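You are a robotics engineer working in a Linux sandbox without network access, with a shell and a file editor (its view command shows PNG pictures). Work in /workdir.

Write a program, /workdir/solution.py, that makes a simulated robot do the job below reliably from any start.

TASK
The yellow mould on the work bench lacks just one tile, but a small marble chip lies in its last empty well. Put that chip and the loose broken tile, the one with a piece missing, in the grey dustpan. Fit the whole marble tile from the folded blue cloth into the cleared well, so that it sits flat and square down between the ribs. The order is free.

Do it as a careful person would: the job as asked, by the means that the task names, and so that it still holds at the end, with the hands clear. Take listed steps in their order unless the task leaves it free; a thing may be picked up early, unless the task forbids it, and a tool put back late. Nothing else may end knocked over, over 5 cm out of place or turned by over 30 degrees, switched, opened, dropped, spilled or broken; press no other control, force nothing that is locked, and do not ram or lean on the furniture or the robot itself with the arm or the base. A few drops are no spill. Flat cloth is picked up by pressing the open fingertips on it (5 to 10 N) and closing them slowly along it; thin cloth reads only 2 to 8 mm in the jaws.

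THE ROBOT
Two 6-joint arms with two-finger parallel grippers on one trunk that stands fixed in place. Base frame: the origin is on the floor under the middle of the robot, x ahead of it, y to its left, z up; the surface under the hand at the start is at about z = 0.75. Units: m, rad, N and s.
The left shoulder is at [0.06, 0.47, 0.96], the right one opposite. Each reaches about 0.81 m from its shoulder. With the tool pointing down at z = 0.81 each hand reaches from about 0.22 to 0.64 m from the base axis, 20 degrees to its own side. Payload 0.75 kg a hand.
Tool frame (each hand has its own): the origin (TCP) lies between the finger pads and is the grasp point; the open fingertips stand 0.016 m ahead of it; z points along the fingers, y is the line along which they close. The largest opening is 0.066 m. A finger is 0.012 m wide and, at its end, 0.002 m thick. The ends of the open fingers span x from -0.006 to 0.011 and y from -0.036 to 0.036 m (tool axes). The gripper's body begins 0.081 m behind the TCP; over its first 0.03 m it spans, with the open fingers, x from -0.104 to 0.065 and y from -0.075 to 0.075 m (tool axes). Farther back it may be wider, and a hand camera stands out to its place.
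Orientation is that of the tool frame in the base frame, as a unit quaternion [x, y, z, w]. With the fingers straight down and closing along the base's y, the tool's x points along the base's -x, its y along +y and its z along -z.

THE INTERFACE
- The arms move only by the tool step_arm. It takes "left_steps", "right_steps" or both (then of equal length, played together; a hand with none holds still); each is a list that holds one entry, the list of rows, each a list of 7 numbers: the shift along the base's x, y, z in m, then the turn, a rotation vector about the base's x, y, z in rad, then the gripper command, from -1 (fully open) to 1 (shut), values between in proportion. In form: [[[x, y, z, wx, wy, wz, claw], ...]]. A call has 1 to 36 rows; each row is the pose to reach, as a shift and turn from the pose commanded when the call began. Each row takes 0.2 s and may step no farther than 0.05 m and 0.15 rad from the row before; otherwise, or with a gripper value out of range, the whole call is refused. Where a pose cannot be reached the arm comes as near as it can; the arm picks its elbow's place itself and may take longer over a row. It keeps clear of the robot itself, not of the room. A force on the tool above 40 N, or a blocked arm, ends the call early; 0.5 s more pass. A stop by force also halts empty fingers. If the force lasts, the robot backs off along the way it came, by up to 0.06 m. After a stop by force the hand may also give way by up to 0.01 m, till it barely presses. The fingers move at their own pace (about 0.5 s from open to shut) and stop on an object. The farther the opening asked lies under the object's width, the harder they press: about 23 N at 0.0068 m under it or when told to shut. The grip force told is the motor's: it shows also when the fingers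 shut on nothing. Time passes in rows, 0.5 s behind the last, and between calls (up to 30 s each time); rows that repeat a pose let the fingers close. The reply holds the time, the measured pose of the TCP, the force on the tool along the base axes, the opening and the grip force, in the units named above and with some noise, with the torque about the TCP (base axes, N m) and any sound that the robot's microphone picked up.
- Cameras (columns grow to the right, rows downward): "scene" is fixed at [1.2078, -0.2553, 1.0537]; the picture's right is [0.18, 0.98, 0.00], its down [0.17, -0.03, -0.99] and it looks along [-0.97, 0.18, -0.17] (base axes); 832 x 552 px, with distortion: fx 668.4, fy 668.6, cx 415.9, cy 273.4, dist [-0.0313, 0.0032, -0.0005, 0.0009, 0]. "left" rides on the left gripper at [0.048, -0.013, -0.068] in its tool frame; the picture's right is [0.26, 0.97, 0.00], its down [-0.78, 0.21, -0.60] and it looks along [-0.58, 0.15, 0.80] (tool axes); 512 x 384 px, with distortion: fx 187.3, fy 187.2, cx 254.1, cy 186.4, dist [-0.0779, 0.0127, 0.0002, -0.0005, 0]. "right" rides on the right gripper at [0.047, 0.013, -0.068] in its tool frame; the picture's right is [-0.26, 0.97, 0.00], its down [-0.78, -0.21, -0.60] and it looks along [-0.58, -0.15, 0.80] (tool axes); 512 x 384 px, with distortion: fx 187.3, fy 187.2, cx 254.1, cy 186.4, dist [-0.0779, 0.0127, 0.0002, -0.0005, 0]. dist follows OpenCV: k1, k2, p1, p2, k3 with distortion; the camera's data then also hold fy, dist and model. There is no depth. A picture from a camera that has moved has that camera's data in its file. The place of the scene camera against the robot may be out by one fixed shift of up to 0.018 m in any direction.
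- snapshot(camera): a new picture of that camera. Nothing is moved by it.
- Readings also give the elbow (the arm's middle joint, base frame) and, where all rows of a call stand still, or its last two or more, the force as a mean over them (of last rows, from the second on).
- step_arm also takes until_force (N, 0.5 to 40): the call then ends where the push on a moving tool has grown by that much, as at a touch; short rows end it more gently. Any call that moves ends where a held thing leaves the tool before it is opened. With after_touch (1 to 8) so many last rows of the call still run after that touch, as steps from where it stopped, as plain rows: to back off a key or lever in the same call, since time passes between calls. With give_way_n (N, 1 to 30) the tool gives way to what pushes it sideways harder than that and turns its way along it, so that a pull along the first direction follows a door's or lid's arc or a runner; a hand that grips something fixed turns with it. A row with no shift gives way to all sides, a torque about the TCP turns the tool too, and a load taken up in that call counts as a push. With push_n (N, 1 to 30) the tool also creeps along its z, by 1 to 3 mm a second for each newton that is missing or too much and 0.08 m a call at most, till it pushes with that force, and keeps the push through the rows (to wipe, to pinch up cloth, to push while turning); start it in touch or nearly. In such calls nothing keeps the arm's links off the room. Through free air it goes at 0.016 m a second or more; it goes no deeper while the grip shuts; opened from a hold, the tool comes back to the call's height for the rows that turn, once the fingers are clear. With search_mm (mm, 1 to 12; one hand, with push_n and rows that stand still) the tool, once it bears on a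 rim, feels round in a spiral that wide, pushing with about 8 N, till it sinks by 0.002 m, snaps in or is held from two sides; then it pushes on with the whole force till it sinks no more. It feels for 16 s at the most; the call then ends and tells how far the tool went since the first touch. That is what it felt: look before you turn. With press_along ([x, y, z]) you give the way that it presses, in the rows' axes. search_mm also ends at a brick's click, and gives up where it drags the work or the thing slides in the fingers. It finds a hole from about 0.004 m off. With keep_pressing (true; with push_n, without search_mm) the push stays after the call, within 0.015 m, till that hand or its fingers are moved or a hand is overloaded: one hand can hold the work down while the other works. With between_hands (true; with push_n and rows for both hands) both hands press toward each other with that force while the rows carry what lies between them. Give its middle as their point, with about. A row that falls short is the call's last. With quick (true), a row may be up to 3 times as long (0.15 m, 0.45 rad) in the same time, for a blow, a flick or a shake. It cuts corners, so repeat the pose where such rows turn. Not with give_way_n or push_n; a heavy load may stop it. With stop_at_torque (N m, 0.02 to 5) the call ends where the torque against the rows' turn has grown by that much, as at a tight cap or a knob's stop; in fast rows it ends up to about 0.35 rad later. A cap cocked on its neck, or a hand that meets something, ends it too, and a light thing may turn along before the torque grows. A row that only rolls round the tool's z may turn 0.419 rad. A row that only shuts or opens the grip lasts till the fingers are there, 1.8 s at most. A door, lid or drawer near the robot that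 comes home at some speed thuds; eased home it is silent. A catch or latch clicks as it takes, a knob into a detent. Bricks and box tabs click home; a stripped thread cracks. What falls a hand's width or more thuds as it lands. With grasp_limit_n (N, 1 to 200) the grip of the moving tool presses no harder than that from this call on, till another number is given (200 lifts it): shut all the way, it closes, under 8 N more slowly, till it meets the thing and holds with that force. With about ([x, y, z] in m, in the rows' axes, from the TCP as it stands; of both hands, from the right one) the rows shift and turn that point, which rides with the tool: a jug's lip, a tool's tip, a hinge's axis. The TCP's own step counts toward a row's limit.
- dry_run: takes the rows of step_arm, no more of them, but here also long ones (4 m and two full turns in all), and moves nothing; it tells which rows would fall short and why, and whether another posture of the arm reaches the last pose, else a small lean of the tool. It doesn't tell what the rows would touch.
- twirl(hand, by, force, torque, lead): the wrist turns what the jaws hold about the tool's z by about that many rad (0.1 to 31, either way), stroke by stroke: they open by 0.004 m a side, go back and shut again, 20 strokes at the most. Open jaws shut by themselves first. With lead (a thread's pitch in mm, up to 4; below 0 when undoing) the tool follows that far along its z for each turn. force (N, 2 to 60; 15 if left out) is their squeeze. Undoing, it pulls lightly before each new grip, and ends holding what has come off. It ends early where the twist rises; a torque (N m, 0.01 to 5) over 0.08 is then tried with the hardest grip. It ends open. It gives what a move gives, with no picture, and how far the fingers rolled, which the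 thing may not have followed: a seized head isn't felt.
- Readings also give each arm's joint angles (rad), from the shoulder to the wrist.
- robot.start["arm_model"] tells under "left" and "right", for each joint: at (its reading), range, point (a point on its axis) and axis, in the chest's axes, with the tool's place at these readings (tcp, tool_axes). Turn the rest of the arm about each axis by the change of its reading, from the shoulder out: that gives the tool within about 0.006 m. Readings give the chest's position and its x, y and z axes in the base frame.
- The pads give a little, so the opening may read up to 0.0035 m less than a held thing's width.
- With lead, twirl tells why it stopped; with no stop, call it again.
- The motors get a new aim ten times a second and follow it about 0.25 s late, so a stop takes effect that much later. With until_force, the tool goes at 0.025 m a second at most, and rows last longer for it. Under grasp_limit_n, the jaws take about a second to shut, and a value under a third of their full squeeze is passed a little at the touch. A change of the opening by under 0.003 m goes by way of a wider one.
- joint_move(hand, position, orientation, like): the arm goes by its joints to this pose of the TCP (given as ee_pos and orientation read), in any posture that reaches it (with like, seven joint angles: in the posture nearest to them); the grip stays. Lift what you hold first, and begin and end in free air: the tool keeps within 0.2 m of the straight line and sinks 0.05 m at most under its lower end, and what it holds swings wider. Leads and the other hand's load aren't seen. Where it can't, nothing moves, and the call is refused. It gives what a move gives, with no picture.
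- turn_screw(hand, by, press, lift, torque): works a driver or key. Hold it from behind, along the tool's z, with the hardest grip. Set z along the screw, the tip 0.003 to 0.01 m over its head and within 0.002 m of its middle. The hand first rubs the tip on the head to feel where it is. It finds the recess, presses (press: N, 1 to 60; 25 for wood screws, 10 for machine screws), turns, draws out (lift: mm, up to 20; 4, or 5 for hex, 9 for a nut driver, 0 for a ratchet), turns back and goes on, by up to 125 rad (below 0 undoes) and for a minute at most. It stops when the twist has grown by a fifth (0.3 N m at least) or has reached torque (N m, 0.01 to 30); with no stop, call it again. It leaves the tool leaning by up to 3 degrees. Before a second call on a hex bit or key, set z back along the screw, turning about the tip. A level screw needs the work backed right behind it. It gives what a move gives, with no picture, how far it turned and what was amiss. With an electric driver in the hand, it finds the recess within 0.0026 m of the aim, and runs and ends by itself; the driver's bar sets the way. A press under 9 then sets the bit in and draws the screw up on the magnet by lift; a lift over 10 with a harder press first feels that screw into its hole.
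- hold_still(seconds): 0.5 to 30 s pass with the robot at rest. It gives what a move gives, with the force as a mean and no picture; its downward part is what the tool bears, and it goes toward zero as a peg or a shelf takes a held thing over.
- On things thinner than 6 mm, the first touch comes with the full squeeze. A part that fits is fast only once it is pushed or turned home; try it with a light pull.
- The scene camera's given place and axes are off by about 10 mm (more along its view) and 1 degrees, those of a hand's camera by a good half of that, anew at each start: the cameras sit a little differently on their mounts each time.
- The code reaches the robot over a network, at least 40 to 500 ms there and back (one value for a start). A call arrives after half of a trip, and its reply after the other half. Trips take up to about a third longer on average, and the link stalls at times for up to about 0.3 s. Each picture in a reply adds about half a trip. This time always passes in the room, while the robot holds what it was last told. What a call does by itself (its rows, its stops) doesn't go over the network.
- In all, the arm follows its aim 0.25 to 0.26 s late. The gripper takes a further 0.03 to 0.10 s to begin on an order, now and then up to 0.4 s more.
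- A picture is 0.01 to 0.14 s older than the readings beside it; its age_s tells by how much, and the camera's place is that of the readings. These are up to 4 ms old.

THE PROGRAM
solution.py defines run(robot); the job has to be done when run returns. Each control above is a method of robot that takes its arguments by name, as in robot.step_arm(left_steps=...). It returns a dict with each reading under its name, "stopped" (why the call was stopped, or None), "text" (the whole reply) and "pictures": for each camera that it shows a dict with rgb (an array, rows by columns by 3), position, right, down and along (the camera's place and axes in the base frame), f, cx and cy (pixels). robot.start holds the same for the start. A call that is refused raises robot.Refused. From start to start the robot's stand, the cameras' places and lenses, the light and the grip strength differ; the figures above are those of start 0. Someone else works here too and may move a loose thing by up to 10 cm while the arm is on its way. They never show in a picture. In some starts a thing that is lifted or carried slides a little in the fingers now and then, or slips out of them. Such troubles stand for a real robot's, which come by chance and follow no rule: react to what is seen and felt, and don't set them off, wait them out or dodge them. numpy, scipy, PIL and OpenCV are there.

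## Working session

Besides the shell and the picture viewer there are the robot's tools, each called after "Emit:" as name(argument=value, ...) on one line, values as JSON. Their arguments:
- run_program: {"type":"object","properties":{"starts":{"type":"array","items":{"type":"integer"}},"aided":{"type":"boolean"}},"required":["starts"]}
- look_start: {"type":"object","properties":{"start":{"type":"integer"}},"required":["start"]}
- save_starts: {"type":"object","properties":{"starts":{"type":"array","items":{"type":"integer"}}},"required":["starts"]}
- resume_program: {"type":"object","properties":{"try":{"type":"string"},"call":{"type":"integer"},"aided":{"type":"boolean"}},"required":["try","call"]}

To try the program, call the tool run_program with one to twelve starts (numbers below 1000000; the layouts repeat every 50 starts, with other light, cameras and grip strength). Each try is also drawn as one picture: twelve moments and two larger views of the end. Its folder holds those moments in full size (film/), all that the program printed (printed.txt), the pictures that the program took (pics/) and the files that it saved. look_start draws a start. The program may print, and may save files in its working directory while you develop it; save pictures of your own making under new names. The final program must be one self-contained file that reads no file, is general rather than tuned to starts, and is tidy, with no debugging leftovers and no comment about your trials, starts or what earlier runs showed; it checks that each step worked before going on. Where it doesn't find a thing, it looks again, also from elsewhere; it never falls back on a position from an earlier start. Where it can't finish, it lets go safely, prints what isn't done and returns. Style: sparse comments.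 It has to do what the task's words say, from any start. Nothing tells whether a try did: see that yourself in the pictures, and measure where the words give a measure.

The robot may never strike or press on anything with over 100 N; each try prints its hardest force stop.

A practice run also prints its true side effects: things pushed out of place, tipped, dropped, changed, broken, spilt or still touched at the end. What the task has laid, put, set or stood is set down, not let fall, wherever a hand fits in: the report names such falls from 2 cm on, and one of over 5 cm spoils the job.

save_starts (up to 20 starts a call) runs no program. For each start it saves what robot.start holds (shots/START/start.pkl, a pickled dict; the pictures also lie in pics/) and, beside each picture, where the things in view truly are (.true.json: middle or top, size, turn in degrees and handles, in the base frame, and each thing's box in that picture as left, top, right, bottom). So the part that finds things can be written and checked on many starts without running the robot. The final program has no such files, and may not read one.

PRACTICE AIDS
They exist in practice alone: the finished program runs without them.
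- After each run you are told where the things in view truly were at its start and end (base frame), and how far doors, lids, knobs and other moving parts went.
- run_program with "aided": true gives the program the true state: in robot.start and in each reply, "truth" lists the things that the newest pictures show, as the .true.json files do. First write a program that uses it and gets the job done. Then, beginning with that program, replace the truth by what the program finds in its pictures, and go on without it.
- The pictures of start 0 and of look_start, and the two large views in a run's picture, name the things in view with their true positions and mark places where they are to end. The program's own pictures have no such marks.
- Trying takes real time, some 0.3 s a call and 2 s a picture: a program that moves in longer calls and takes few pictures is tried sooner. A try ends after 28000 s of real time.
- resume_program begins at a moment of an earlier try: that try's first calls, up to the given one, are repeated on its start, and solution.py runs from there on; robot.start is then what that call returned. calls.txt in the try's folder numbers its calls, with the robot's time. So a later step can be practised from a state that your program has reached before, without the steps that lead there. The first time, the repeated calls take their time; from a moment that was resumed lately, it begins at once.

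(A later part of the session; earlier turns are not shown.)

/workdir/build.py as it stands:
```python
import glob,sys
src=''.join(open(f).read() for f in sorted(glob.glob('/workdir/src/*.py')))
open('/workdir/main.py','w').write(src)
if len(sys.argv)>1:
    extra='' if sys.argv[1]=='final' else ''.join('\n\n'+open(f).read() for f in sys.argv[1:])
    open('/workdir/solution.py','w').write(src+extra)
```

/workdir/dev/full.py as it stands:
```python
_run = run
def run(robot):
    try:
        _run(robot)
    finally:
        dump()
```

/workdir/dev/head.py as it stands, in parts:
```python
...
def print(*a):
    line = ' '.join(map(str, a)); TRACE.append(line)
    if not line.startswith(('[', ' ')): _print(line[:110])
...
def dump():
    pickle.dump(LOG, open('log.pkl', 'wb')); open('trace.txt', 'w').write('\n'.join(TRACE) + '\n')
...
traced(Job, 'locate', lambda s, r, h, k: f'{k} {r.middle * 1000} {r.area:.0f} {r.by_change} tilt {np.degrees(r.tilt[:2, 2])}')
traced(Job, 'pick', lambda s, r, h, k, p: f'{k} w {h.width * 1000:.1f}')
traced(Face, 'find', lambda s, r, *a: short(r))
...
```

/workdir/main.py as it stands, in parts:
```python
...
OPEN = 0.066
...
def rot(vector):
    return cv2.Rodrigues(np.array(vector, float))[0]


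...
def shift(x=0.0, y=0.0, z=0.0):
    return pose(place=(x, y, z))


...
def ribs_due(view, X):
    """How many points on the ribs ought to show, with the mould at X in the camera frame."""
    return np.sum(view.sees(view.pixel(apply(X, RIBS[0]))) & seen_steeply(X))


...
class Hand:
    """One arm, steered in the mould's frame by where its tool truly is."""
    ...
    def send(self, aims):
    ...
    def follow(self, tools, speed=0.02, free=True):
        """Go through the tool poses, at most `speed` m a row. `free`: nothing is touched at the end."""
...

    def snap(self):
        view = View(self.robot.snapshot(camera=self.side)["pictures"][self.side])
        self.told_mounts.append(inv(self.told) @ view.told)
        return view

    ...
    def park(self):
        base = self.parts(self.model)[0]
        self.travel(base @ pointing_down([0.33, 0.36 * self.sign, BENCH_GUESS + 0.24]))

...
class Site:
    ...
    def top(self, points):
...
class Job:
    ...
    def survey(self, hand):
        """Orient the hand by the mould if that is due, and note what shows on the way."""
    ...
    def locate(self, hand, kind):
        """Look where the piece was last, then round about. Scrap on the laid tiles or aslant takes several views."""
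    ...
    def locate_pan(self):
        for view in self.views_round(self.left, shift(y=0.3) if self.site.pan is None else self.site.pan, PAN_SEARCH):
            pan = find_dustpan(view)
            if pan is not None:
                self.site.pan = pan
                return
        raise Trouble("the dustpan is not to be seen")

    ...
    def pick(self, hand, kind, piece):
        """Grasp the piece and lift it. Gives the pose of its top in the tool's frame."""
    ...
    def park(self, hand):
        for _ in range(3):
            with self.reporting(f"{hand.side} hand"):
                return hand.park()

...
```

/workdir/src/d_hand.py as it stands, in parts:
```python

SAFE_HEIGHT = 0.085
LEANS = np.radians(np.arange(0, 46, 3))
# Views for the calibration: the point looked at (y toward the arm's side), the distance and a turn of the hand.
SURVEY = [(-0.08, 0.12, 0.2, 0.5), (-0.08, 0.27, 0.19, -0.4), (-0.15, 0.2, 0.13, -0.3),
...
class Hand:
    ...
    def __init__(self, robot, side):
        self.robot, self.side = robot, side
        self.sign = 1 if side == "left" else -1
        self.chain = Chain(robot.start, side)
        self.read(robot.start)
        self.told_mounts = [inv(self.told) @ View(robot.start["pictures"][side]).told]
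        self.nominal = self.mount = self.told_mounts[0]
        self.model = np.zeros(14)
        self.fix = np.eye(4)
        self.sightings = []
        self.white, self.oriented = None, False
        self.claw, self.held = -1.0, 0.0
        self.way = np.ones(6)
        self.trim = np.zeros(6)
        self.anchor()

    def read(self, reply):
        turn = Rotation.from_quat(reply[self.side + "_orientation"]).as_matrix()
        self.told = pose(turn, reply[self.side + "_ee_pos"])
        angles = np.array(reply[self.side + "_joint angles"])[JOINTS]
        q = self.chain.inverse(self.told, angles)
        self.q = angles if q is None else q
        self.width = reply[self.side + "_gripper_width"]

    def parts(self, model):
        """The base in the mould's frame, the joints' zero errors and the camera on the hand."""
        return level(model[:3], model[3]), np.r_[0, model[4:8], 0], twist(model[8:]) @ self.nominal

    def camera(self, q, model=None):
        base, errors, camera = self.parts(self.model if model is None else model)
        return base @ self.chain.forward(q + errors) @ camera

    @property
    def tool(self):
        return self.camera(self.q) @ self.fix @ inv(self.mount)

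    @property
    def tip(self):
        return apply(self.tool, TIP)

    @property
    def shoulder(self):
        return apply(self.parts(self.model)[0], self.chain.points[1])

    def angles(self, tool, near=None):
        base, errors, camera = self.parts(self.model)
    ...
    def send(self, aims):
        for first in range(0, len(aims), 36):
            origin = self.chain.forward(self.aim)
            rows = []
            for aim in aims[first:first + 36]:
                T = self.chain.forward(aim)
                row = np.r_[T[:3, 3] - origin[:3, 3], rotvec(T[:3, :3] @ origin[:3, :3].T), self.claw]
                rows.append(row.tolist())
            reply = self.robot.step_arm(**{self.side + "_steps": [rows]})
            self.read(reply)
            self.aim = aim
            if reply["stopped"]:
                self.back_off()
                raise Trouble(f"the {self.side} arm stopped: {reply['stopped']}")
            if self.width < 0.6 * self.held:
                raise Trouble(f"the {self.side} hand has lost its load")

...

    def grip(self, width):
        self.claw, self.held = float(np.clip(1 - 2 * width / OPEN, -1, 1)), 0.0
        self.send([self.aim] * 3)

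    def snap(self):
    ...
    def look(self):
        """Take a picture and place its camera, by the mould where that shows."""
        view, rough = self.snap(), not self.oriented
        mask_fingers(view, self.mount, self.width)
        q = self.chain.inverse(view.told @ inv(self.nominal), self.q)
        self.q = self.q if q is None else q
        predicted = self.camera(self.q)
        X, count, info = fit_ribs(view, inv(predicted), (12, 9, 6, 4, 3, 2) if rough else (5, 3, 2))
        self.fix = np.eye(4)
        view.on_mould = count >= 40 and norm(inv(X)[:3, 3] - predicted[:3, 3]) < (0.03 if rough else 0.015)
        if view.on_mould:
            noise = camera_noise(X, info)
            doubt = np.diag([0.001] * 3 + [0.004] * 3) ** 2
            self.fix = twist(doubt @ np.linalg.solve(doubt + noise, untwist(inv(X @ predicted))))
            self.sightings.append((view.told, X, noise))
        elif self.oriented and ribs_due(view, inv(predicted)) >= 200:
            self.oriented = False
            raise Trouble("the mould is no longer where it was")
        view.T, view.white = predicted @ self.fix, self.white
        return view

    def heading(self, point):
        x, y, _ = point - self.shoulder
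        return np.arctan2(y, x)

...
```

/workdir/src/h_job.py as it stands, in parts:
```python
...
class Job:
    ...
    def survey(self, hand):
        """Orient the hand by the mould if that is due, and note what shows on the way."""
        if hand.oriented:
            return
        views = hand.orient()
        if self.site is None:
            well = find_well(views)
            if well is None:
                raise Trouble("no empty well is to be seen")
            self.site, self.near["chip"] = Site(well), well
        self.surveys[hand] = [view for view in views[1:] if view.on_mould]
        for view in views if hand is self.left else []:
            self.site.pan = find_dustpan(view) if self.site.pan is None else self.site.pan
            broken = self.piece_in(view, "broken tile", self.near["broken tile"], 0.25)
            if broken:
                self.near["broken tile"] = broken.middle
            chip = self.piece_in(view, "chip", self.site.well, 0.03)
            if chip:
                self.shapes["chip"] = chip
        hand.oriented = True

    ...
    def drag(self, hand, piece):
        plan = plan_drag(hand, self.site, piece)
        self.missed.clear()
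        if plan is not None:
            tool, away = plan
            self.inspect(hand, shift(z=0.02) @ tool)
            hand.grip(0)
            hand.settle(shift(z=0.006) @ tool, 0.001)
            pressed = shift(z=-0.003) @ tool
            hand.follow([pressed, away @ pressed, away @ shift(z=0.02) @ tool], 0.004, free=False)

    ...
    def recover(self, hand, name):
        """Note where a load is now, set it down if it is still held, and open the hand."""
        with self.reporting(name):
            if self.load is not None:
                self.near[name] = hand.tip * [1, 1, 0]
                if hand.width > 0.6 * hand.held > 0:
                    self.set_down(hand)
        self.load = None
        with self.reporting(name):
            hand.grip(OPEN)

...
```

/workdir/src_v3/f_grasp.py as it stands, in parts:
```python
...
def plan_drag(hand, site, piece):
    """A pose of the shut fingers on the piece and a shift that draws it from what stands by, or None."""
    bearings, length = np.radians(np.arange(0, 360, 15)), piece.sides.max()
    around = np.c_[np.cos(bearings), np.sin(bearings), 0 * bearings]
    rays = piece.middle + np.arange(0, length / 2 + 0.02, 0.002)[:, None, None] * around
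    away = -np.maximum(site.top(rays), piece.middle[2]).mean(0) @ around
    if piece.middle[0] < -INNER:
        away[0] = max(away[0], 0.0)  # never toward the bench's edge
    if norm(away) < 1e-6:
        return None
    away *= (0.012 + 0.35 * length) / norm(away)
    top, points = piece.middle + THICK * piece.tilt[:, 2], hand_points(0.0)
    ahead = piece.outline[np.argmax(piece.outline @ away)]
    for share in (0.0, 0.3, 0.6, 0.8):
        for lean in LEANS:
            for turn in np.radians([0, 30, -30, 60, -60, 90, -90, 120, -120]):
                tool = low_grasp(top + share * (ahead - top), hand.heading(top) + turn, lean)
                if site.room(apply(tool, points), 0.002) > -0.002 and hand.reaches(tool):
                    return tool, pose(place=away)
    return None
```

```bash
cd /workdir; for n in 41 34 42 12; do tail -1 runs/027_start$n/trace.txt | cut -c1-700; done
```

```text
 0.5:6.4>7.0/9.8 (9.2) 0.5:6.7>6.7/32.9 (33.5) 0.5:6.7>7.6/5.9 (7.2) 0.5:6.7>7.3/9.2 (9.4) 0.5:7.0>7.0/32.7 (32.8) 0.5:7.0>7.8/5.8 (5.5) 0.5:6.4>7.3/5.3 (6.3) 0.5:7.0>7.6/5.5 (4.2) 0.5:7.0>7.6/8.8 (6.0) 0.5:6.7>7.6/5.7 (4.8) 0.5:6.7>6.7/32.8 (33.2) 0.5:7.0>6.7/32.6
 0.5:6.3>6.3/32.8 (32.6) 0.5:6.6>6.6/33.2 (32.8) 0.5:6.9>7.8/5.8 (5.0) 0.5:6.9>7.8/6.4 (5.2) 0.5:6.9>7.8/6.0 (4.9) 0.5:6.6>7.5/5.8 (5.0) 0.5:6.9>7.8/5.7 (5.7) 0.5:6.6>6.6/32.9 (7.4) 0.5:7.2>7.2/32.8 (33.4) 0.5:6.9>7.8/5.9 (5.2) 0.5:6.9>6.9/32.6 (33.4) 0.5:6.9>6.9/32.9 0.0:12.9>13.8/3.0 (0.7) 0.0:12.3>13.5/5.3 (3.8) 0.0:3.9>4.8/3.5 (3.3) 0.0:3.9>4.8/3.0 (3.4) 0.0:3.9>4.8/3.6 (4.0) 0.0:3.9>4.8/3.6 (3.3) 0.0:3.9>4.8/3.7 (3.1) 0.0:3.9>4.8/3.7 (3.3) 0.0:3.9>4.8/3.5 (4.2) 0.0:3.9>4.8/2.8 (4.1)
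 0.5:6.6>7.4/4.0 (4.5) 0.5:7.0>7.8/4.4 (3.8) 0.5:7.0>7.8/4.0 (4.1) 0.5:7.0>7.8/5.1 (4.0) 0.5:7.0>7.8/4.9 (4.9) 0.5:7.0>7.8/3.9 (2.3) 0.5:6.2>7.0/4.8 (4.6) 0.5:7.0>7.0/22.8 0.0:6.6>7.4/2.6 (2.3) 0.0:6.6>7.0/16.8 (16.5) 0.0:7.0>7.0/22.8 (23.1) 0.0:7.0>7.0/23.2 0.5:3.9>4.7/3.7 (6.4) 0.5:3.9>4.7/4.4 (4.0) 0.5:3.9>4.7/3.5 (3.8) 0.5:3.9>4.7/3.7 (3.6) 0.5:3.9>4.7/4.2 (3.7) 0.5:3.9>4.7/4.0 (4.4) 0.5:3.9>4.7/3.7 (3.9) 0.5:3.9>4.7/3.3 (4.2) 0.5:3.9>4.7/4.3 (4.0) 0.5:3.9>4.7/3.7 (3.7)
 0.5:6.3>6.3/24.9 (24.5) 0.5:7.0>7.0/25.3 (24.7) 0.5:6.1>6.1/24.9 0.0:6.6>7.0/0.0 (0.1) 0.0:7.0>7.7/4.6 (3.3) 0.0:5.3>4.8/0.1 (0.1) 0.0:5.8>6.1/0.2 (0.2) 0.0:7.0>7.0/17.0 (0.1) 0.0:7.1>7.5/17.6 (17.3)
```

```bash
cd /workdir && cat > dev/e12.py <<'EOF'
class Spy:
    def __init__(self, robot): self.robot, self.limit = robot, 200
    def __getattr__(self, k): return getattr(self.robot, k)
    def step_arm(self, **k):
        self.last = self.robot.step_arm(grasp_limit_n=self.limit, **k)
        return self.last
class Out(Exception): pass
def run(robot):
    robot = Spy(robot)
    job = Job(robot); hand = job.left
    job.park(job.right); job.survey(hand); job.locate_pan()
    _grip = Hand.grip
    def f(): return f'{hand.width * 1000:.1f}/{robot.last["left_finger_force"]:.0f}'
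    def grip(self, w):
        _grip(self, w)
        if w: return
        w0 = self.width
        for name in ('pos .5', 'pos 1.2', 'lim 5', 'lim 8'):
            out = []
            for k in range(5):
                robot.limit = 200
                _grip(self, w0 + 0.006)
                if name[0] == 'p': _grip(self, w0 - float(name[4:]) / 1000)
                else:
                    robot.limit = float(name[4:]); _grip(self, 0)
                a = f(); self.send([self.aim] * 6); out.append(a + '>' + f())
            print(f'{w0 * 1000:.1f} {name}:', *out)
        robot.limit = 200
        _grip(self, w0 + 0.008); self.follow([shift(z=0.03) @ self.tool], 0.008)
        raise Out
    Hand.grip = grip
    for kind in ('chip', 'broken tile'):
        try: job.pick(hand, kind, job.locate(hand, kind))
        except Out: pass
    dump()
EOF
python3 build.py dev/head.py dev/e12.py && python3 -c "import solution"
```

```text
(no output)
```

Emit:
run_program(starts=[34,42], aided=true)

```text
start 34: the program ran to its end; ended at 256 s after 162 calls; force stops 0; side effects: none; picture: runs/028_start34/film.png
truly, at the start (base frame, m): broken tile middle [0.345, 0.125, 0.753], turned -90.0 degrees; dustpan top [0.47, 0.23, 0.755], turned 0.0 degrees; marble chip middle [0.377, -0.082, 0.755], turned -90.0 degrees; marble tile middle [0.4, -0.46, 0.773], turned -90.0 degrees; first row third well top [0.377, -0.082, 0.753], turned 90.0 degrees; marble tile middle [0.377, -0.184, 0.756], turned -90.0 degrees; marble tile middle [0.428, -0.184, 0.756], turned -90.0 degrees; marble tile middle [0.377, -0.133, 0.756], turned -90.0 degrees; marble tile middle [0.428, -0.133, 0.756], turned 180.0 degrees; marble tile middle [0.48, -0.184, 0.756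], turned 180.0 degrees; marble tile middle [0.479, -0.133, 0.756], turned -90.0 degrees; marble tile middle [0.428, -0.082, 0.756], turned -90.0 degrees; marble tile middle [0.377, 0.071, 0.756], turned 180.0 degrees; marble tile middle [0.53, -0.184, 0.756], turned 180.0 degrees; marble tile middle [0.479, -0.082, 0.756], turned -90.0 degrees; marble tile middle [0.377, -0.031, 0.756], turned -90.0 degrees
truly, at the end (base frame, m): broken tile middle [0.347, 0.124, 0.753], turned -94.0 degrees; dustpan top [0.47, 0.23, 0.755], turned 0.0 degrees; marble chip middle [0.376, -0.088, 0.755], turned -86.0 degrees; marble tile middle [0.4, -0.46, 0.773], turned -90.0 degrees; first row third well top [0.378, -0.083, 0.753], turned 90.0 degrees; marble tile middle [0.378, 0.07, 0.756], turned -180.0 degrees; marble tile middle [0.429, 0.07, 0.756], turned 90.0 degrees; marble tile middle [0.378, 0.019, 0.756], turned 90.0 degrees; marble tile middle [0.429, 0.019, 0.756], turned 90.0 degrees; marble tile middle [0.48, 0.07, 0.756], turned 0.0 degrees; marble tile middle [0.378, -0.032, 0.756], turned -90.0 degrees; dustpan middle [0.432, 0.23, 0.782], turned 0.0 degrees; marble tile middle [0.48, 0.019, 0.756], turned -180.0 degrees; marble tile middle [0.429, -0.032, 0.756], turned -180.0 degrees; marble tile middle [0.531, 0.07, 0.756], turned -180.0 degrees; marble tile middle [0.48, -0.032, 0.756], turned 0.0 degrees
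truly, parts that move: kitchen scale tare button slides from 0 (shut) to 2 (open) mm: -0 at the start, -0 to -0 on the way, -0 at the end
6.3 pos .5: 6.6/25>6.6/26 7.2/7>7.2/6 6.6/23>6.6/24 7.5/6>7.5/6 7.2/8>7.2/8
6.3 pos 1.2: 6.6/27>6.9/28 6.9/25>6.9/25 6.9/26>6.9/26 6.9/26>6.9/27 6.9/26>6.9/26
6.3 lim 5: 6.9/22>6.9/23 6.9/22>6.9/22 6.9/22>6.9/21 6.9/21>6.9/21 6.9/21>6.9/21
6.3 lim 8: 7.2/22>7.2/22 7.5/11>7.5/11 7.5/9>7.5/9 7.2/16>7.2/15 7.2/19>7.2/19
47.1 pos .5: 48.0/6>48.0/6 47.7/8>47.7/9 47.7/7>47.7/7 47.7/4>47.7/4 47.7/6>47.7/7
47.1 pos 1.2: 47.7/7>47.7/6 47.7/7>47.7/7 47.7/6>47.7/6 47.7/6>47.7/6 47.7/6>47.7/6
47.1 lim 5: 47.7/5>47.7/5 47.4/7>47.4/7 47.7/8>47.7/7 47.7/7>47.7/7 47.7/7>47.4/7
47.1 lim 8: 47.4/8>47.4/8 47.4/8>47.4/8 47.7/8>47.7/7 47.7/8>47.7/7 48.0/5>47.4/9

start 42: the program ran to its end; ended at 289 s after 161 calls; force stops 0; side effects: none; picture: runs/028_start42/film.png
truly, at the start (base frame, m): broken tile middle [0.345, 0.175, 0.753], turned -90.0 degrees; dustpan top [0.47, 0.28, 0.755], turned 0.0 degrees; marble chip middle [0.377, -0.032, 0.755], turned -90.0 degrees; marble tile middle [0.4, -0.41, 0.773], turned -90.0 degrees; first row third well top [0.377, -0.032, 0.753], turned 90.0 degrees; marble tile middle [0.377, -0.134, 0.756], turned -90.0 degrees; marble tile middle [0.377, -0.083, 0.756], turned -90.0 degrees; marble tile middle [0.428, -0.134, 0.756], turned -90.0 degrees; marble tile middle [0.429, -0.083, 0.756], turned 180.0 degrees; marble tile middle [0.428, -0.032, 0.756], turned -90.0 degrees; marble tile middle [0.48, -0.134, 0.756], turned 180.0 degrees; marble tile middle [0.479, -0.083, 0.756], turned -90.0 degrees; marble tile middle [0.378, 0.019, 0.756], turned -90.0 degrees; marble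 tile middle [0.377, 0.121, 0.756], turned 180.0 degrees; marble tile middle [0.479, -0.032, 0.756], turned -90.0 degrees; marble tile middle [0.428, 0.019, 0.756], turned 180.0 degrees
truly, at the end (base frame, m): broken tile middle [0.346, 0.174, 0.753], turned -90.0 degrees; dustpan top [0.47, 0.28, 0.755], turned 0.0 degrees; marble chip middle [0.377, -0.037, 0.755], turned -94.0 degrees; marble tile middle [0.4, -0.41, 0.773], turned -90.0 degrees; first row third well top [0.379, -0.034, 0.753], turned 90.0 degrees; marble tile middle [0.378, 0.119, 0.756], turned -180.0 degrees; marble tile middle [0.429, 0.119, 0.756], turned 90.0 degrees; marble tile middle [0.378, 0.068, 0.756], turned 90.0 degrees; marble tile middle [0.429, 0.068, 0.756], turned 90.0 degrees; marble tile middle [0.48, 0.119, 0.756], turned 0.0 degrees; marble tile middle [0.379, 0.017, 0.756], turned -90.0 degrees; dustpan middle [0.432, 0.28, 0.782], turned 0.0 degrees; marble tile middle [0.481, 0.069, 0.756], turned -180.0 degrees; marble tile middle [0.429, 0.017, 0.756], turned -180.0 degrees; marble tile middle [0.531, 0.12, 0.756], turned -180.0 degrees; marble tile middle [0.481, 0.018, 0.756], turned 0.0 degrees
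truly, parts that move: kitchen scale tare button slides from 0 (shut) to 2 (open) mm: -0 at the start, -0 to -0 on the way, -0 at the end
7.0 pos .5: 7.8/4>7.8/4 7.0/17>7.0/16 7.8/4>7.8/4 7.4/5>7.4/4 7.0/17>7.0/17
7.0 pos 1.2: 7.0/17>7.0/18 7.0/18>7.0/18 7.0/18>7.0/17 7.0/16>7.0/16 7.0/18>7.0/18
7.0 lim 5: 7.4/6>7.4/6 7.4/6>7.4/6 7.4/7>7.4/7 7.4/11>7.4/10 7.8/5>7.8/6
7.0 lim 8: 7.4/10>7.4/9 7.4/8>7.4/9 7.4/9>7.4/9 7.4/10>7.4/10 7.4/17>7.4/16
47.2 pos .5: 47.6/4>47.6/4 48.0/2>48.0/3 47.6/3>47.6/3 47.6/3>47.6/4 47.6/3>47.6/3
47.2 pos 1.2: 47.6/6>47.6/7 47.6/5>47.6/5 47.6/7>47.6/6 47.6/7>47.6/6 47.6/6>47.6/6
47.2 lim 5: 47.6/7>47.6/6 47.6/5>47.6/6 47.6/6>47.6/6 47.6/6>47.6/6 48.0/3>48.0/3
47.2 lim 8: 47.6/6>47.6/7 47.6/7>47.6/7 47.6/7>47.6/7 47.6/7>47.6/6 47.6/7>47.6/7
```

```bash
cd /workdir && python3 - <<'EOF'
def edit(p, pairs):
    s=open(p).read()
    for a,b in pairs:
        assert s.count(a)==1,(p,a,s.count(a))
        s=s.replace(a,b)
    open(p,'w').write(s)
edit('src/d_hand.py',[
('''SAFE_HEIGHT = 0.085
''','''SAFE_HEIGHT = 0.085
LIGHT_GRIP, NO_LIMIT = 8, 200
'''),
('''        self.claw, self.held = -1.0, 0.0
''','''        self.claw, self.limit, self.held = -1.0, NO_LIMIT, 0.0
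'''),
('''        self.width = reply[self.side + "_gripper_width"]
''','''        self.width, self.squeeze = reply[self.side + "_gripper_width"], reply[self.side + "_finger_force"]
'''),
('''    @property
    def shoulder(self):''','''    @property
    def holds(self):
        return self.width > 0.6 * self.held > 0 and self.squeeze > 1

    @property
    def shoulder(self):'''),
('''            reply = self.robot.step_arm(**{self.side + "_steps": [rows]})
''','''            reply = self.robot.step_arm(**{self.side + "_steps": [rows]}, grasp_limit_n=self.limit)
'''),
('''            if self.width < 0.6 * self.held:
''','''            if self.held and not self.holds:
'''),
('''    def grip(self, width):
        self.claw, self.held = float(np.clip(1 - 2 * width / OPEN, -1, 1)), 0.0
        self.send([self.aim] * 3)
''','''    def grip(self, width, limit=NO_LIMIT):
        self.claw, self.limit, self.held = float(np.clip(1 - 2 * width / OPEN, -1, 1)), limit, 0.0
        self.send([self.aim] * 3)

    def pinch(self):
        """Shut lightly, as a hard grip flings what slips. On thin things the force limit alone may not do."""
        self.grip(0, LIGHT_GRIP)
        width = self.width
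        if width < 0.003 or self.squeeze < 1.5 * LIGHT_GRIP:
            return
        for under in (0.0006, 0.0003, 0.0, 0.0006, 0.0003, 0.0):
            self.grip(width + 0.006)
            self.grip(width - under)
            if 2.5 < self.squeeze < 1.5 * LIGHT_GRIP:
                return
        self.grip(0, LIGHT_GRIP)
'''),
('ribs_due(view, inv(predicted)) >= 200','ribs_due(view, inv(predicted)) >= 100'),
])
edit('src/h_job.py',[
('''        hand.grip(0)
        if not 0.5''','''        hand.pinch()
        if not 0.5'''),
('''                if hand.width > 0.6 * hand.held > 0:
''','''                if hand.holds:
'''),
('''        self.surveys[hand] = [view for view in views[1:] if view.on_mould]
''','''        self.surveys.setdefault(hand, [view for view in views[1:] if view.on_mould])
'''),
])
edit('src/f_grasp.py',[
('''    """A pose of the shut fingers on the piece and a shift that draws it from what stands by, or None."""
''','''    """A pose of the shut fingers on the piece and a shift that draws it clear, or else nearer; or None."""
'''),
('''    away = -np.maximum(site.top(rays), piece.middle[2]).mean(0) @ around
''','''    nearer = -0.01 * rot([0, 0, hand.heading(piece.middle)])[:, 0]
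    away = nearer - np.maximum(site.top(rays), piece.middle[2]).mean(0) @ around
'''),
])
s=open('dev/head.py').read()
s=s.replace("f'{k} w {h.width * 1000:.1f}')","f'{k} w {h.width * 1000:.1f} F {h.squeeze} claw {h.claw:.2f}')\ntraced(Job, 'locate_cloth', lambda s, r: f'{s.site.cloth[0][:3, 3] * 1000} {s.site.cloth[1] * 1000}')\ntraced(Job, 'carry', lambda s, r, h, *a: f'w {h.width * 1000:.1f} F {h.squeeze}')")
open('dev/head.py','w').write(s)
EOF
python3 build.py dev/head.py dev/full.py && python3 -c "import solution" && awk 'length>120{print FILENAME": "FNR": "length}' src/*.py
```

```text
(no output)
```

Emit:
run_program(starts=[41,42,12,18,34,29], aided=true)

```text
start 41: the program ran to its end; ended at 226 s after 128 calls; force stops 0; side effects: none; picture: runs/029_start41/film.png
truly, at the start (base frame, m): broken tile middle [0.345, 0.125, 0.753], turned -90.0 degrees; dustpan top [0.47, 0.23, 0.755], turned 0.0 degrees; marble chip middle [0.377, -0.082, 0.755], turned -90.0 degrees; marble tile middle [0.4, -0.46, 0.773], turned -90.0 degrees; first row third well top [0.377, -0.082, 0.753], turned 90.0 degrees; marble tile middle [0.377, 0.071, 0.756], turned 180.0 degrees; marble tile middle [0.377, 0.02, 0.756], turned 90.0 degrees; marble tile middle [0.428, 0.071, 0.756], turned 90.0 degrees; marble tile middle [0.429, 0.02, 0.756], turned 90.0 degrees; marble tile middle [0.377, -0.031, 0.756], turned -90.0 degrees; marble tile middle [0.48, 0.071, 0.756], turned 0.0 degrees; marble tile middle [0.428, -0.031, 0.756], turned 180.0 degrees; marble tile middle [0.48, 0.02, 0.756], turned 180.0 degrees; marble tile middle [0.48, -0.031, 0.756], turned 0.0 degrees; dustpan middle [0.432, 0.23, 0.782], turned 0.0 degrees; marble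 tile middle [0.53, 0.071, 0.756], turned 180.0 degrees
truly, at the end (base frame, m): broken tile middle [0.488, 0.247, 0.757], turned -119.0 degrees; dustpan top [0.471, 0.23, 0.755], turned 0.0 degrees; marble chip middle [0.471, 0.187, 0.756], turned -17.0 degrees; marble tile middle [0.377, -0.083, 0.756], turned -90.0 degrees; first row third well top [0.377, -0.083, 0.753], turned 90.0 degrees; folded cleaning cloth middle [0.4, -0.49, 0.76], turned -90.0 degrees; marble tile middle [0.377, -0.185, 0.756], turned -90.0 degrees; dustpan middle [0.433, 0.23, 0.782], turned 0.0 degrees; marble tile middle [0.428, -0.185, 0.756], turned -90.0 degrees; marble tile middle [0.377, -0.134, 0.756], turned -90.0 degrees; marble tile middle [0.48, -0.185, 0.756], turned -180.0 degrees; kitchen scale tare button middle [0.584, -0.355, 0.769], slid to -0.0 (shut 0.0, open 0.002); marble tile middle [0.429, -0.134, 0.756], turned -180.0 degrees; marble tile middle [0.531, -0.184, 0.756], turned -180.0 degrees; marble tile middle [0.479, -0.133, 0.756], turned -90.0 degrees; marble tile middle [0.428, -0.083, 0.756], turned -90.0 degrees
truly, parts that move: kitchen scale tare button slides from 0 (shut) to 2 (open) mm: -0 at the start, -0 to -0 on the way, -0 at the end
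tile: the right arm stopped: stopped in row 26 (right hand): the held thing left the tool; the commanded pose

start 42: the program ran to its end; ended at 212 s after 104 calls; force stops 0; side effects: none; picture: runs/029_start42/film.png
truly, at the start (base frame, m): broken tile middle [0.345, 0.175, 0.753], turned -90.0 degrees; dustpan top [0.47, 0.28, 0.755], turned 0.0 degrees; marble chip middle [0.377, -0.032, 0.755], turned -90.0 degrees; marble tile middle [0.4, -0.41, 0.773], turned -90.0 degrees; first row third well top [0.377, -0.032, 0.753], turned 90.0 degrees; marble tile middle [0.377, -0.134, 0.756], turned -90.0 degrees; marble tile middle [0.377, -0.083, 0.756], turned -90.0 degrees; marble tile middle [0.428, -0.134, 0.756], turned -90.0 degrees; marble tile middle [0.429, -0.083, 0.756], turned 180.0 degrees; marble tile middle [0.428, -0.032, 0.756], turned -90.0 degrees; marble tile middle [0.48, -0.134, 0.756], turned 180.0 degrees; marble tile middle [0.479, -0.083, 0.756], turned -90.0 degrees; marble tile middle [0.378, 0.019, 0.756], turned -90.0 degrees; marble tile middle [0.377, 0.121, 0.756], turned 180.0 degrees; marble tile middle [0.479, -0.032, 0.756], turned -90.0 degrees; marble tile middle [0.428, 0.019, 0.756], turned 180.0 degrees
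truly, at the end (base frame, m): broken tile middle [0.489, 0.294, 0.757], turned -112.0 degrees; dustpan top [0.469, 0.277, 0.755], turned 0.0 degrees; marble chip middle [0.479, 0.229, 0.756], turned -15.0 degrees; marble tile middle [0.377, -0.032, 0.756], turned -90.0 degrees; first row third well top [0.377, -0.032, 0.753], turned 90.0 degrees; folded cleaning cloth middle [0.4, -0.44, 0.76], turned -90.0 degrees; dustpan middle [0.431, 0.277, 0.782], turned 0.0 degrees; marble tile middle [0.377, -0.134, 0.756], turned -90.0 degrees; kitchen scale tare button middle [0.584, -0.305, 0.769], slid to -0.0 (shut 0.0, open 0.002); marble tile middle [0.428, -0.134, 0.756], turned -90.0 degrees; marble tile middle [0.377, 0.121, 0.756], turned 180.0 degrees; marble tile middle [0.48, -0.134, 0.756], turned 180.0 degrees; marble tile middle [0.428, 0.121, 0.756], turned 90.0 degrees; marble tile middle [0.377, -0.083, 0.756], turned -90.0 degrees; marble tile middle [0.48, 0.121, 0.756], turned 0.0 degrees; marble tile middle [0.429, -0.083, 0.756], turned 180.0 degrees
truly, parts that move: kitchen scale tare button slides from 0 (shut) to 2 (open) mm: -0 at the start, -0 to -0 on the way, -0 at the end

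start 12: the program ran to its end; ended at 186 s after 105 calls; force stops 0; side effects: none; picture: runs/029_start12/film.png
truly, at the start (base frame, m): broken tile middle [0.395, 0.125, 0.753], turned -90.0 degrees; dustpan top [0.52, 0.23, 0.755], turned 0.0 degrees; marble chip middle [0.427, -0.082, 0.755], turned -90.0 degrees; marble tile middle [0.45, -0.46, 0.773], turned -90.0 degrees; first row third well top [0.427, -0.082, 0.753], turned 90.0 degrees; marble tile middle [0.427, -0.184, 0.756], turned -90.0 degrees; marble tile middle [0.478, -0.184, 0.756], turned -90.0 degrees; marble tile middle [0.53, -0.184, 0.756], turned 180.0 degrees; marble tile middle [0.427, -0.133, 0.756], turned -90.0 degrees; marble tile middle [0.478, -0.133, 0.756], turned 180.0 degrees; marble tile middle [0.529, -0.133, 0.756], turned -90.0 degrees; marble tile middle [0.58, -0.184, 0.756], turned 180.0 degrees; marble tile middle [0.427, 0.071, 0.756], turned 180.0 degrees; marble tile middle [0.427, 0.02, 0.756], turned 90.0 degrees; marble tile middle [0.478, -0.082, 0.756], turned -90.0 degrees; kitchen scale tare button middle [0.634, -0.355, 0.769], slid to -0.0 (shut 0.0, open 0.002)
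truly, at the end (base frame, m): broken tile middle [0.538, 0.248, 0.757], turned -113.0 degrees; dustpan top [0.52, 0.23, 0.755], turned 0.0 degrees; marble chip middle [0.517, 0.189, 0.756], turned 4.0 degrees; marble tile middle [0.427, -0.083, 0.756], turned -90.0 degrees; first row third well top [0.428, -0.082, 0.753], turned 90.0 degrees; folded cleaning cloth middle [0.45, -0.491, 0.76], turned -90.0 degrees; marble tile middle [0.428, -0.184, 0.756], turned -90.0 degrees; marble tile middle [0.479, -0.184, 0.756], turned -90.0 degrees; dustpan middle [0.482, 0.23, 0.782], turned 0.0 degrees; marble tile middle [0.428, -0.133, 0.756], turned -90.0 degrees; marble tile middle [0.53, -0.184, 0.756], turned -180.0 degrees; marble tile middle [0.479, -0.133, 0.756], turned -180.0 degrees; kitchen scale tare button middle [0.634, -0.355, 0.769], slid to -0.0 (shut 0.0, open 0.002); marble tile middle [0.53, -0.133, 0.756], turned -90.0 degrees; marble tile middle [0.581, -0.184, 0.756], turned -180.0 degrees; marble tile middle [0.479, -0.082, 0.756], turned -90.0 degrees
truly, parts that move: kitchen scale tare button slides from 0 (shut) to 2 (open) mm: -0 at the start, -0 to -0 on the way, -0 at the end

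start 18: the program ran to its end; ended at 224 s after 122 calls; force stops 0; side effects: none; picture: runs/029_start18/film.png
truly, at the start (base frame, m): broken tile middle [0.395, 0.125, 0.753], turned -90.0 degrees; dustpan top [0.52, 0.23, 0.755], turned 0.0 degrees; marble chip middle [0.427, -0.082, 0.755], turned -90.0 degrees; marble tile middle [0.45, -0.46, 0.773], turned -90.0 degrees; first row third well top [0.427, -0.082, 0.753], turned 90.0 degrees; marble tile middle [0.427, -0.184, 0.756], turned -90.0 degrees; marble tile middle [0.478, -0.184, 0.756], turned -90.0 degrees; marble tile middle [0.427, -0.133, 0.756], turned -90.0 degrees; marble tile middle [0.479, -0.133, 0.756], turned -180.0 degrees; marble tile middle [0.53, -0.184, 0.756], turned 180.0 degrees; marble tile middle [0.427, 0.071, 0.756], turned 180.0 degrees; marble tile middle [0.427, 0.02, 0.756], turned 90.0 degrees; marble tile middle [0.529, -0.133, 0.756], turned -90.0 degrees; marble tile middle [0.478, 0.071, 0.756], turned 90.0 degrees; marble tile middle [0.478, -0.082, 0.756], turned -90.0 degrees; marble tile middle [0.581, -0.184, 0.756], turned 180.0 degrees
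truly, at the end (base frame, m): broken tile middle [0.568, 0.293, 0.757], turned -115.0 degrees; dustpan top [0.52, 0.23, 0.755], turned 0.0 degrees; marble chip middle [0.518, 0.188, 0.756], turned 9.0 degrees; marble tile middle [0.427, -0.082, 0.756], turned -90.0 degrees; first row third well top [0.427, -0.082, 0.753], turned 90.0 degrees; folded cleaning cloth middle [0.45, -0.49, 0.76], turned -90.0 degrees; marble tile middle [0.427, -0.184, 0.756], turned -90.0 degrees; dustpan middle [0.482, 0.23, 0.782], turned 0.0 degrees; marble tile middle [0.478, -0.184, 0.756], turned -90.0 degrees; marble tile middle [0.427, -0.133, 0.756], turned -90.0 degrees; marble tile middle [0.53, -0.184, 0.756], turned 180.0 degrees; marble tile middle [0.478, -0.133, 0.756], turned 180.0 degrees; kitchen scale tare button middle [0.634, -0.355, 0.769], slid to -0.0 (shut 0.0, open 0.002); marble tile middle [0.529, -0.133, 0.756], turned -90.0 degrees; marble tile middle [0.58, -0.184, 0.756], turned 180.0 degrees; marble tile middle [0.427, 0.071, 0.756], turned -180.0 degrees
truly, parts that move: kitchen scale tare button slides from 0 (shut) to 2 (open) mm: -0 at the start, -0 to -0 on the way, -0 at the end
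broken tile: the left arm stopped: stopped in row 16 (left hand): the held thing left the tool; the commanded

start 34: the program ran to its end; ended at 184 s after 108 calls; force stops 0; side effects: none; picture: runs/029_start34/film.png
truly, at the start (base frame, m): broken tile middle [0.345, 0.125, 0.753], turned -90.0 degrees; dustpan top [0.47, 0.23, 0.755], turned 0.0 degrees; marble chip middle [0.377, -0.082, 0.755], turned -90.0 degrees; marble tile middle [0.4, -0.46, 0.773], turned -90.0 degrees; first row third well top [0.377, -0.082, 0.753], turned 90.0 degrees; marble tile middle [0.377, -0.184, 0.756], turned -90.0 degrees; marble tile middle [0.428, -0.184, 0.756], turned -90.0 degrees; marble tile middle [0.377, -0.133, 0.756], turned -90.0 degrees; marble tile middle [0.428, -0.133, 0.756], turned 180.0 degrees; marble tile middle [0.48, -0.184, 0.756], turned 180.0 degrees; marble tile middle [0.479, -0.133, 0.756], turned -90.0 degrees; marble tile middle [0.428, -0.082, 0.756], turned -90.0 degrees; marble tile middle [0.377, 0.071, 0.756], turned 180.0 degrees; marble tile middle [0.53, -0.184, 0.756], turned 180.0 degrees; marble tile middle [0.479, -0.082, 0.756], turned -90.0 degrees; marble tile middle [0.377, -0.031, 0.756], turned -90.0 degrees
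truly, at the end (base frame, m): broken tile middle [0.49, 0.247, 0.757], turned -118.0 degrees; dustpan top [0.471, 0.231, 0.755], turned 0.0 degrees; marble chip middle [0.476, 0.184, 0.756], turned -12.0 degrees; marble tile middle [0.379, -0.084, 0.756], turned -90.0 degrees; first row third well top [0.379, -0.084, 0.753], turned 90.0 degrees; folded cleaning cloth middle [0.4, -0.491, 0.76], turned -90.0 degrees; dustpan middle [0.433, 0.231, 0.782], turned 0.0 degrees; marble tile middle [0.379, -0.186, 0.756], turned -90.0 degrees; marble tile middle [0.43, -0.185, 0.756], turned -90.0 degrees; marble tile middle [0.481, -0.185, 0.756], turned -180.0 degrees; marble tile middle [0.379, -0.135, 0.756], turned -90.0 degrees; kitchen scale tare button middle [0.584, -0.355, 0.769], slid to -0.0 (shut 0.0, open 0.002); marble tile middle [0.43, -0.134, 0.756], turned -180.0 degrees; marble tile middle [0.532, -0.185, 0.756], turned -180.0 degrees; marble tile middle [0.481, -0.134, 0.756], turned -90.0 degrees; marble tile middle [0.378, 0.07, 0.756], turned -180.0 degrees
truly, parts that move: kitchen scale tare button slides from 0 (shut) to 2 (open) mm: -0 at the start, -0 to -0 on the way, -0 at the end

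start 29: the program ran to its end; ended at 285 s after 165 calls; force stops 0; side effects: none; picture: runs/029_start29/film.png
truly, at the start (base frame, m): broken tile middle [0.295, 0.175, 0.753], turned -90.0 degrees; dustpan top [0.42, 0.28, 0.755], turned 0.0 degrees; marble chip middle [0.327, -0.032, 0.755], turned -90.0 degrees; marble tile middle [0.35, -0.41, 0.773], turned -90.0 degrees; first row third well top [0.327, -0.032, 0.753], turned 90.0 degrees; marble tile middle [0.327, -0.134, 0.756], turned -90.0 degrees; marble tile middle [0.327, -0.083, 0.756], turned -90.0 degrees; marble tile middle [0.378, -0.134, 0.756], turned -90.0 degrees; marble tile middle [0.379, -0.083, 0.756], turned 180.0 degrees; marble tile middle [0.43, -0.134, 0.756], turned 180.0 degrees; marble tile middle [0.378, -0.032, 0.756], turned -90.0 degrees; marble tile middle [0.429, -0.083, 0.756], turned -90.0 degrees; marble tile middle [0.327, 0.121, 0.756], turned 180.0 degrees; marble tile middle [0.327, 0.07, 0.756], turned 90.0 degrees; marble tile middle [0.429, -0.032, 0.756], turned -90.0 degrees; marble tile middle [0.328, 0.019, 0.756], turned -90.0 degrees
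truly, at the end (base frame, m): broken tile middle [0.443, 0.299, 0.757], turned -108.0 degrees; dustpan top [0.42, 0.28, 0.755], turned 0.0 degrees; marble chip middle [0.426, 0.233, 0.756], turned -14.0 degrees; marble tile middle [0.327, -0.032, 0.756], turned -180.0 degrees; first row third well top [0.328, -0.032, 0.753], turned 90.0 degrees; folded cleaning cloth middle [0.35, -0.441, 0.76], turned -90.0 degrees; dustpan middle [0.382, 0.28, 0.782], turned 0.0 degrees; kitchen scale tare button middle [0.534, -0.305, 0.769], slid to -0.0 (shut 0.0, open 0.002); marble tile middle [0.328, -0.134, 0.756], turned -90.0 degrees; marble tile middle [0.379, -0.134, 0.756], turned -90.0 degrees; marble tile middle [0.327, 0.121, 0.756], turned -180.0 degrees; marble tile middle [0.43, -0.134, 0.756], turned -180.0 degrees; marble tile middle [0.378, 0.121, 0.756], turned 90.0 degrees; marble tile middle [0.43, 0.12, 0.756], turned 0.0 degrees; marble tile middle [0.481, -0.134, 0.756], turned -180.0 degrees; marble tile middle [0.328, -0.083, 0.756], turned -90.0 degrees
truly, parts that move: kitchen scale tare button slides from 0 (shut) to 2 (open) mm: -0 at the start, -0 to -0 on the way, -0 at the end
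broken tile: the broken tile is not in the jaws
tile: the right arm stopped: stopped in row 13 (right hand): the held thing left the tool; the commanded pose 
tile: the right arm stopped: stopped in row 15 (right hand): the held thing left the tool; the commanded pose 
tile: the tile is no longer where it was
```

```bash
cd /workdir; for n in 29 18 41; do echo == $n; cut -c1-130 runs/029_start$n/trace.txt; done; for n in 42 12 34; do grep -h "pick\|carry\|cloth" runs/029_start$n/trace.txt | tr '\n' ' '; echo; done
```

```text
== 29
[7] locate broken tile [-163.8  185.6   -8. ] 1487 False tilt [0. 0.]
      true [-159.5  181.5   -5. ] -90.0 0
broken tile: the broken tile is not in the jaws
   at [-170.2  180.9   16. ] w 61.9
[10] locate broken tile [-164.   185.4   -8. ] 1505 False tilt [0. 0.]
      true [-159.5  181.5   -5. ] -90.0 0
[11] pick broken tile w 48.6 F 7.7 claw 1.00
[11] carry w 48.6 F 7.5
[14] locate broken tile [-15.5 311.1  -3. ] 1661 False tilt [0. 0.]
      true [-11.5 305.5  -1. ] -108.0 0
[16] locate chip [-127.7  -25.2   -5. ] 60 False tilt [0. 0.]
      true [-127.5  -25.5   -3. ] -90.0 0
[17] pick chip w 7.5 F 8.4 claw 1.00
[17] carry w 7.3 F 7.7
[20] locate chip [-29.7 240.1  -3. ] 68 False tilt [0. 0.]
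      true [-29.5 239.5  -2. ] -14.0 0
[27] locate_cloth [-108.2 -430.    12. ] [156. 152.]
[28] locate tile [-104.7 -401.4   12. ] 2320 False tilt [0. 0.]
[29] pick tile w 47.6 F 5.6 claw 1.00
tile: the right arm stopped: stopped in row 13 (right hand): the held thing left the tool; the commanded pose is now the measured 
   at [-116.1 -288.9   28.9] w 0.0
[30] locate_cloth [-110.  -431.9   12. ] [158.3 151.6]
[31] find [  17.1 -317.5    8.3] yaw -0.2 tilt [ 0.4 29. ]
[31] locate tile [-110.5 -346.     3.2] 2304 False tilt [ 0.4 29. ]
[32] find [  17.1 -318.4    9. ] yaw -0.4 tilt [ 0.5 28.8]
[32] find [  17.1 -318.4    9. ] yaw -0.3 tilt [ 0.5 28.8]
[32] pick tile w 47.6 F 7.1 claw 1.00
tile: the right arm stopped: stopped in row 15 (right hand): the held thing left the tool; the commanded pose is now the measured 
   at [-120.4 -247.    34.1] w 0.0
[33] locate_cloth [-110.7 -432.2   12. ] [158.7 151.1]
[34] find [  14.3 -249.2   -3.6] yaw -12.5 tilt [-0.2  0.7]
[34] locate tile [-113.2 -274.8   -9.6] 2304 False tilt [-0.2  0.7]
[35] find None
tile: the tile is no longer where it was
   at [-111.6 -274.8   18.3] w 65.8
[36] locate_cloth [-109.1 -431.6   12. ] [156. 152.]
[37] find [  66.8 -171.2   -3.5] yaw -15.6 tilt [0.7 0.2]
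[37] locate tile [ -60.8 -196.7   -9.5] 2304 False tilt [0.7 0.2]
[38] find [  65.9 -172.5   -2. ] yaw -15.6 tilt [0.2 0.1]
[38] find [  65.9 -172.5   -2. ] yaw -15.6 tilt [0.2 0.1]
[38] pick tile w 47.6 F 7.4 claw 1.00
[38] carry w 47.6 F 7.1
[39] find [-1.2  0.9 16.2] yaw 0.3 tilt [ 0.1 -0.1]
[40] find [ 1.8 -0.1 12.1] yaw -0.0 tilt [-0.5  0.1]
[41] find [-0.1 -0.2  3.5] yaw 0.2 tilt [0.4 5.7]
[43] nudge done
[44] find [-0.   0.5  1.1] yaw 0.1 tilt [ 0.6 -0.1]
== 18
[7] locate broken tile [-163.8  185.5   -8. ] 1458 False tilt [0. 0.]
      true [-159.5  181.5   -5. ] -90.0 0
[8] pick broken tile w 47.3 F 8.3 claw 1.00
broken tile: the left arm stopped: stopped in row 16 (left hand): the held thing left the tool; the commanded pose is now the meas
   at [-118.9  107.9   34.2] w 0.0
[13] compare 1.77
[13] locate broken tile [-142.   122.5    1. ] 1458 True tilt [-0.  0.]
      true [-137.5  117.5    4. ] -98.0 0
[14] pick broken tile w 47.6 F 8.1 claw 1.00
[14] carry w 47.6 F 7.3
[17] locate broken tile [-17.4 308.1  -3. ] 1628 False tilt [0. 0.]
      true [-14.5 301.5  -1. ] -114.0 0
[19] locate chip [-127.5  -25.1   -5. ] 62 False tilt [0. 0.]
      true [-127.5  -25.5   -3. ] -90.0 0
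[20] pick chip w 6.5 F 8.1 claw 1.00
[20] carry w 6.1 F 7.3
[23] locate chip [-38.2 244.8  -3. ] 59 False tilt [0. 0.]
      true [-36.5 244.5  -2. ] 9.0 0
[30] locate_cloth [-109.1 -430.    12. ] [158. 152.]
[31] locate tile [-103.5 -403.7   12. ] 2340 False tilt [0. 0.]
[32] pick tile w 47.3 F 8.8 claw 1.00
[32] carry w 47.3 F 9.0
[33] find [ 0.2 -0.7 17.5] yaw 0.2 tilt [-0.2 -0.2]
[34] find [ 0.1 -0.4 10.8] yaw 0.1 tilt [-0.7 -0.2]
[35] find [-0.2  0.2  1. ] yaw -0.2 tilt [ 0.1 -0.1]
== 41
[7] locate broken tile [-163.7  185.3   -8. ] 1492 False tilt [0. 0.]
      true [-159.5  181.5   -5. ] -90.0 0
[8] pick broken tile w 47.6 F 7.8 claw 1.00
[8] carry w 47.6 F 8.2
[11] locate broken tile [-17.6 308.6  -3. ] 1643 False tilt [0. 0.]
      true [-16.5 303.5  -1. ] -119.0 0
[13] locate chip [-127.6  -25.4   -5. ] 66 False tilt [0. 0.]
      true [-127.5  -25.5   -3. ] -90.0 0
[14] pick chip w 7.0 F 11.9 claw 1.00
[14] carry w 7.0 F 11.3
[17] locate chip [-35.  243.9  -3. ] 64 False tilt [0. 0.]
      true [-33.5 243.5  -2. ] -17.0 0
[24] locate_cloth [-108.1 -430.4   12. ] [156. 152.]
[25] locate tile [-104.3 -403.6   12. ] 2255 False tilt [0. 0.]
[26] pick tile w 47.3 F 8.7 claw 1.00
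tile: the right arm stopped: stopped in row 26 (right hand): the held thing left the tool; the commanded pose is now the measured 
   at [-127.  -133.1   32.7] w 0.0
[27] locate_cloth [-108.1 -432.5   12. ] [158.1 151.7]
[28] find [   8.5 -119.9    5.7] yaw -1.1 tilt [-0.4 -0.1]
[28] locate tile [-119.  -145.4   -0.3] 2304 False tilt [-0.4 -0.1]
[29] find [   8.5 -120.2    6.5] yaw -1.0 tilt [ 0.4 -0.2]
[29] find [   8.5 -120.2    6.5] yaw -1.0 tilt [ 0.4 -0.2]
[29] pick tile w 47.6 F 7.9 claw 1.00
[29] carry w 47.6 F 8.1
[30] find [-0.6  1.6 16.1] yaw 0.5 tilt [-0.7  0.3]
[31] find [ 0.5  0.5 13. ] yaw 0.2 tilt [-0.6  0.4]
[32] find [0.2 0.6 3.1] yaw -0.4 tilt [ 0.1 -6.1]
[34] nudge done
[35] find [-0.2 -0.3  0.6] yaw -0.2 tilt [ 0.  -0.2]
[8] pick broken tile w 47.6 F 7.2 claw 1.00 [8] carry w 47.6 F 7.0 [14] pick chip w 7.4 F 3.1 claw 0.81 [14] carry w 7.4 F 3.2 [24] locate_cloth [-108.6 -429.7   12. ] [158. 152.] [27] pick tile w 47.6 F 6.4 claw 1.00 [27] carry w 47.6 F 6.1 
[8] pick broken tile w 47.9 F 6.2 claw 1.00 [8] carry w 47.8 F 6.2 [15] pick chip w 6.8 F 4.5 claw 0.83 [15] carry w 6.6 F 4.5 [25] locate_cloth [-108.7 -430.    12. ] [158. 152.] [27] pick tile w 47.4 F 6.9 claw 1.00 [27] carry w 47.4 F 6.8 
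[8] pick broken tile w 47.4 F 6.4 claw 1.00 [8] carry w 47.4 F 7.0 [15] pick chip w 7.5 F 6.8 claw 0.82 [15] carry w 7.5 F 6.9 [25] locate_cloth [-110.6 -429.    12. ] [158. 152.] [27] pick tile w 47.7 F 6.3 claw 1.00 [27] carry w 47.7 F 6.4 
```

```bash
cd /workdir && python3 - <<'EOF'
p='src/d_hand.py'; s=open(p).read()
a=s.index('    def pinch(self):'); b=s.index('    def snap(self):')
s=s[:a]+'''    def pinch(self):
        """Shut firmly to centre the thing, then ease off: a hard grip flings what slips."""
        self.grip(0)
        width = self.width
        self.grip(0, LIGHT_GRIP)
        # On a thin thing the force limit may not take effect, so the opening is set instead.
        for under in (0.0006, 0.0003, 0.0) * 2:
            if width < 0.003 or 3 < self.squeeze < 1.5 * LIGHT_GRIP:
                return
            self.grip(width + 0.006)
            self.grip(width - under)
        if self.squeeze <= 3:
            self.grip(0, LIGHT_GRIP)

'''+s[b:]
open(p,'w').write(s)
EOF
python3 build.py dev/head.py dev/full.py && python3 -c "import solution" && python3 - <<'EOF'
import ast,re
src=open('/workdir/main.py').read()
tree=ast.parse(src)
names=set()
for n in ast.walk(tree):
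    if isinstance(n,(ast.FunctionDef,ast.ClassDef)): names.add(n.name)
    elif isinstance(n,ast.Name) and isinstance(n.ctx,ast.Store): names.add(n.id)
    elif isinstance(n,ast.Attribute) and isinstance(n.ctx,ast.Store): names.add(n.attr)
    elif isinstance(n,ast.alias): names.add(n.asname or n.name)
print('used once:',[k for k in names if len(re.findall(r'\b'+re.escape(k)+r'\b',src))<2])
for f in ast.walk(tree):
    if isinstance(f,ast.FunctionDef):
        st={n.id for n in ast.walk(f) if isinstance(n,ast.Name) and isinstance(n.ctx,ast.Store)}|{a.arg for a in f.args.args}
        ld={n.id for n in ast.walk(f) if isinstance(n,ast.Name) and isinstance(n.ctx,ast.Load)}
        if st-ld-{'_','self'}: print(f.name,st-ld-{'_','self'})
EOF
```

```text
used once: ['run']
```

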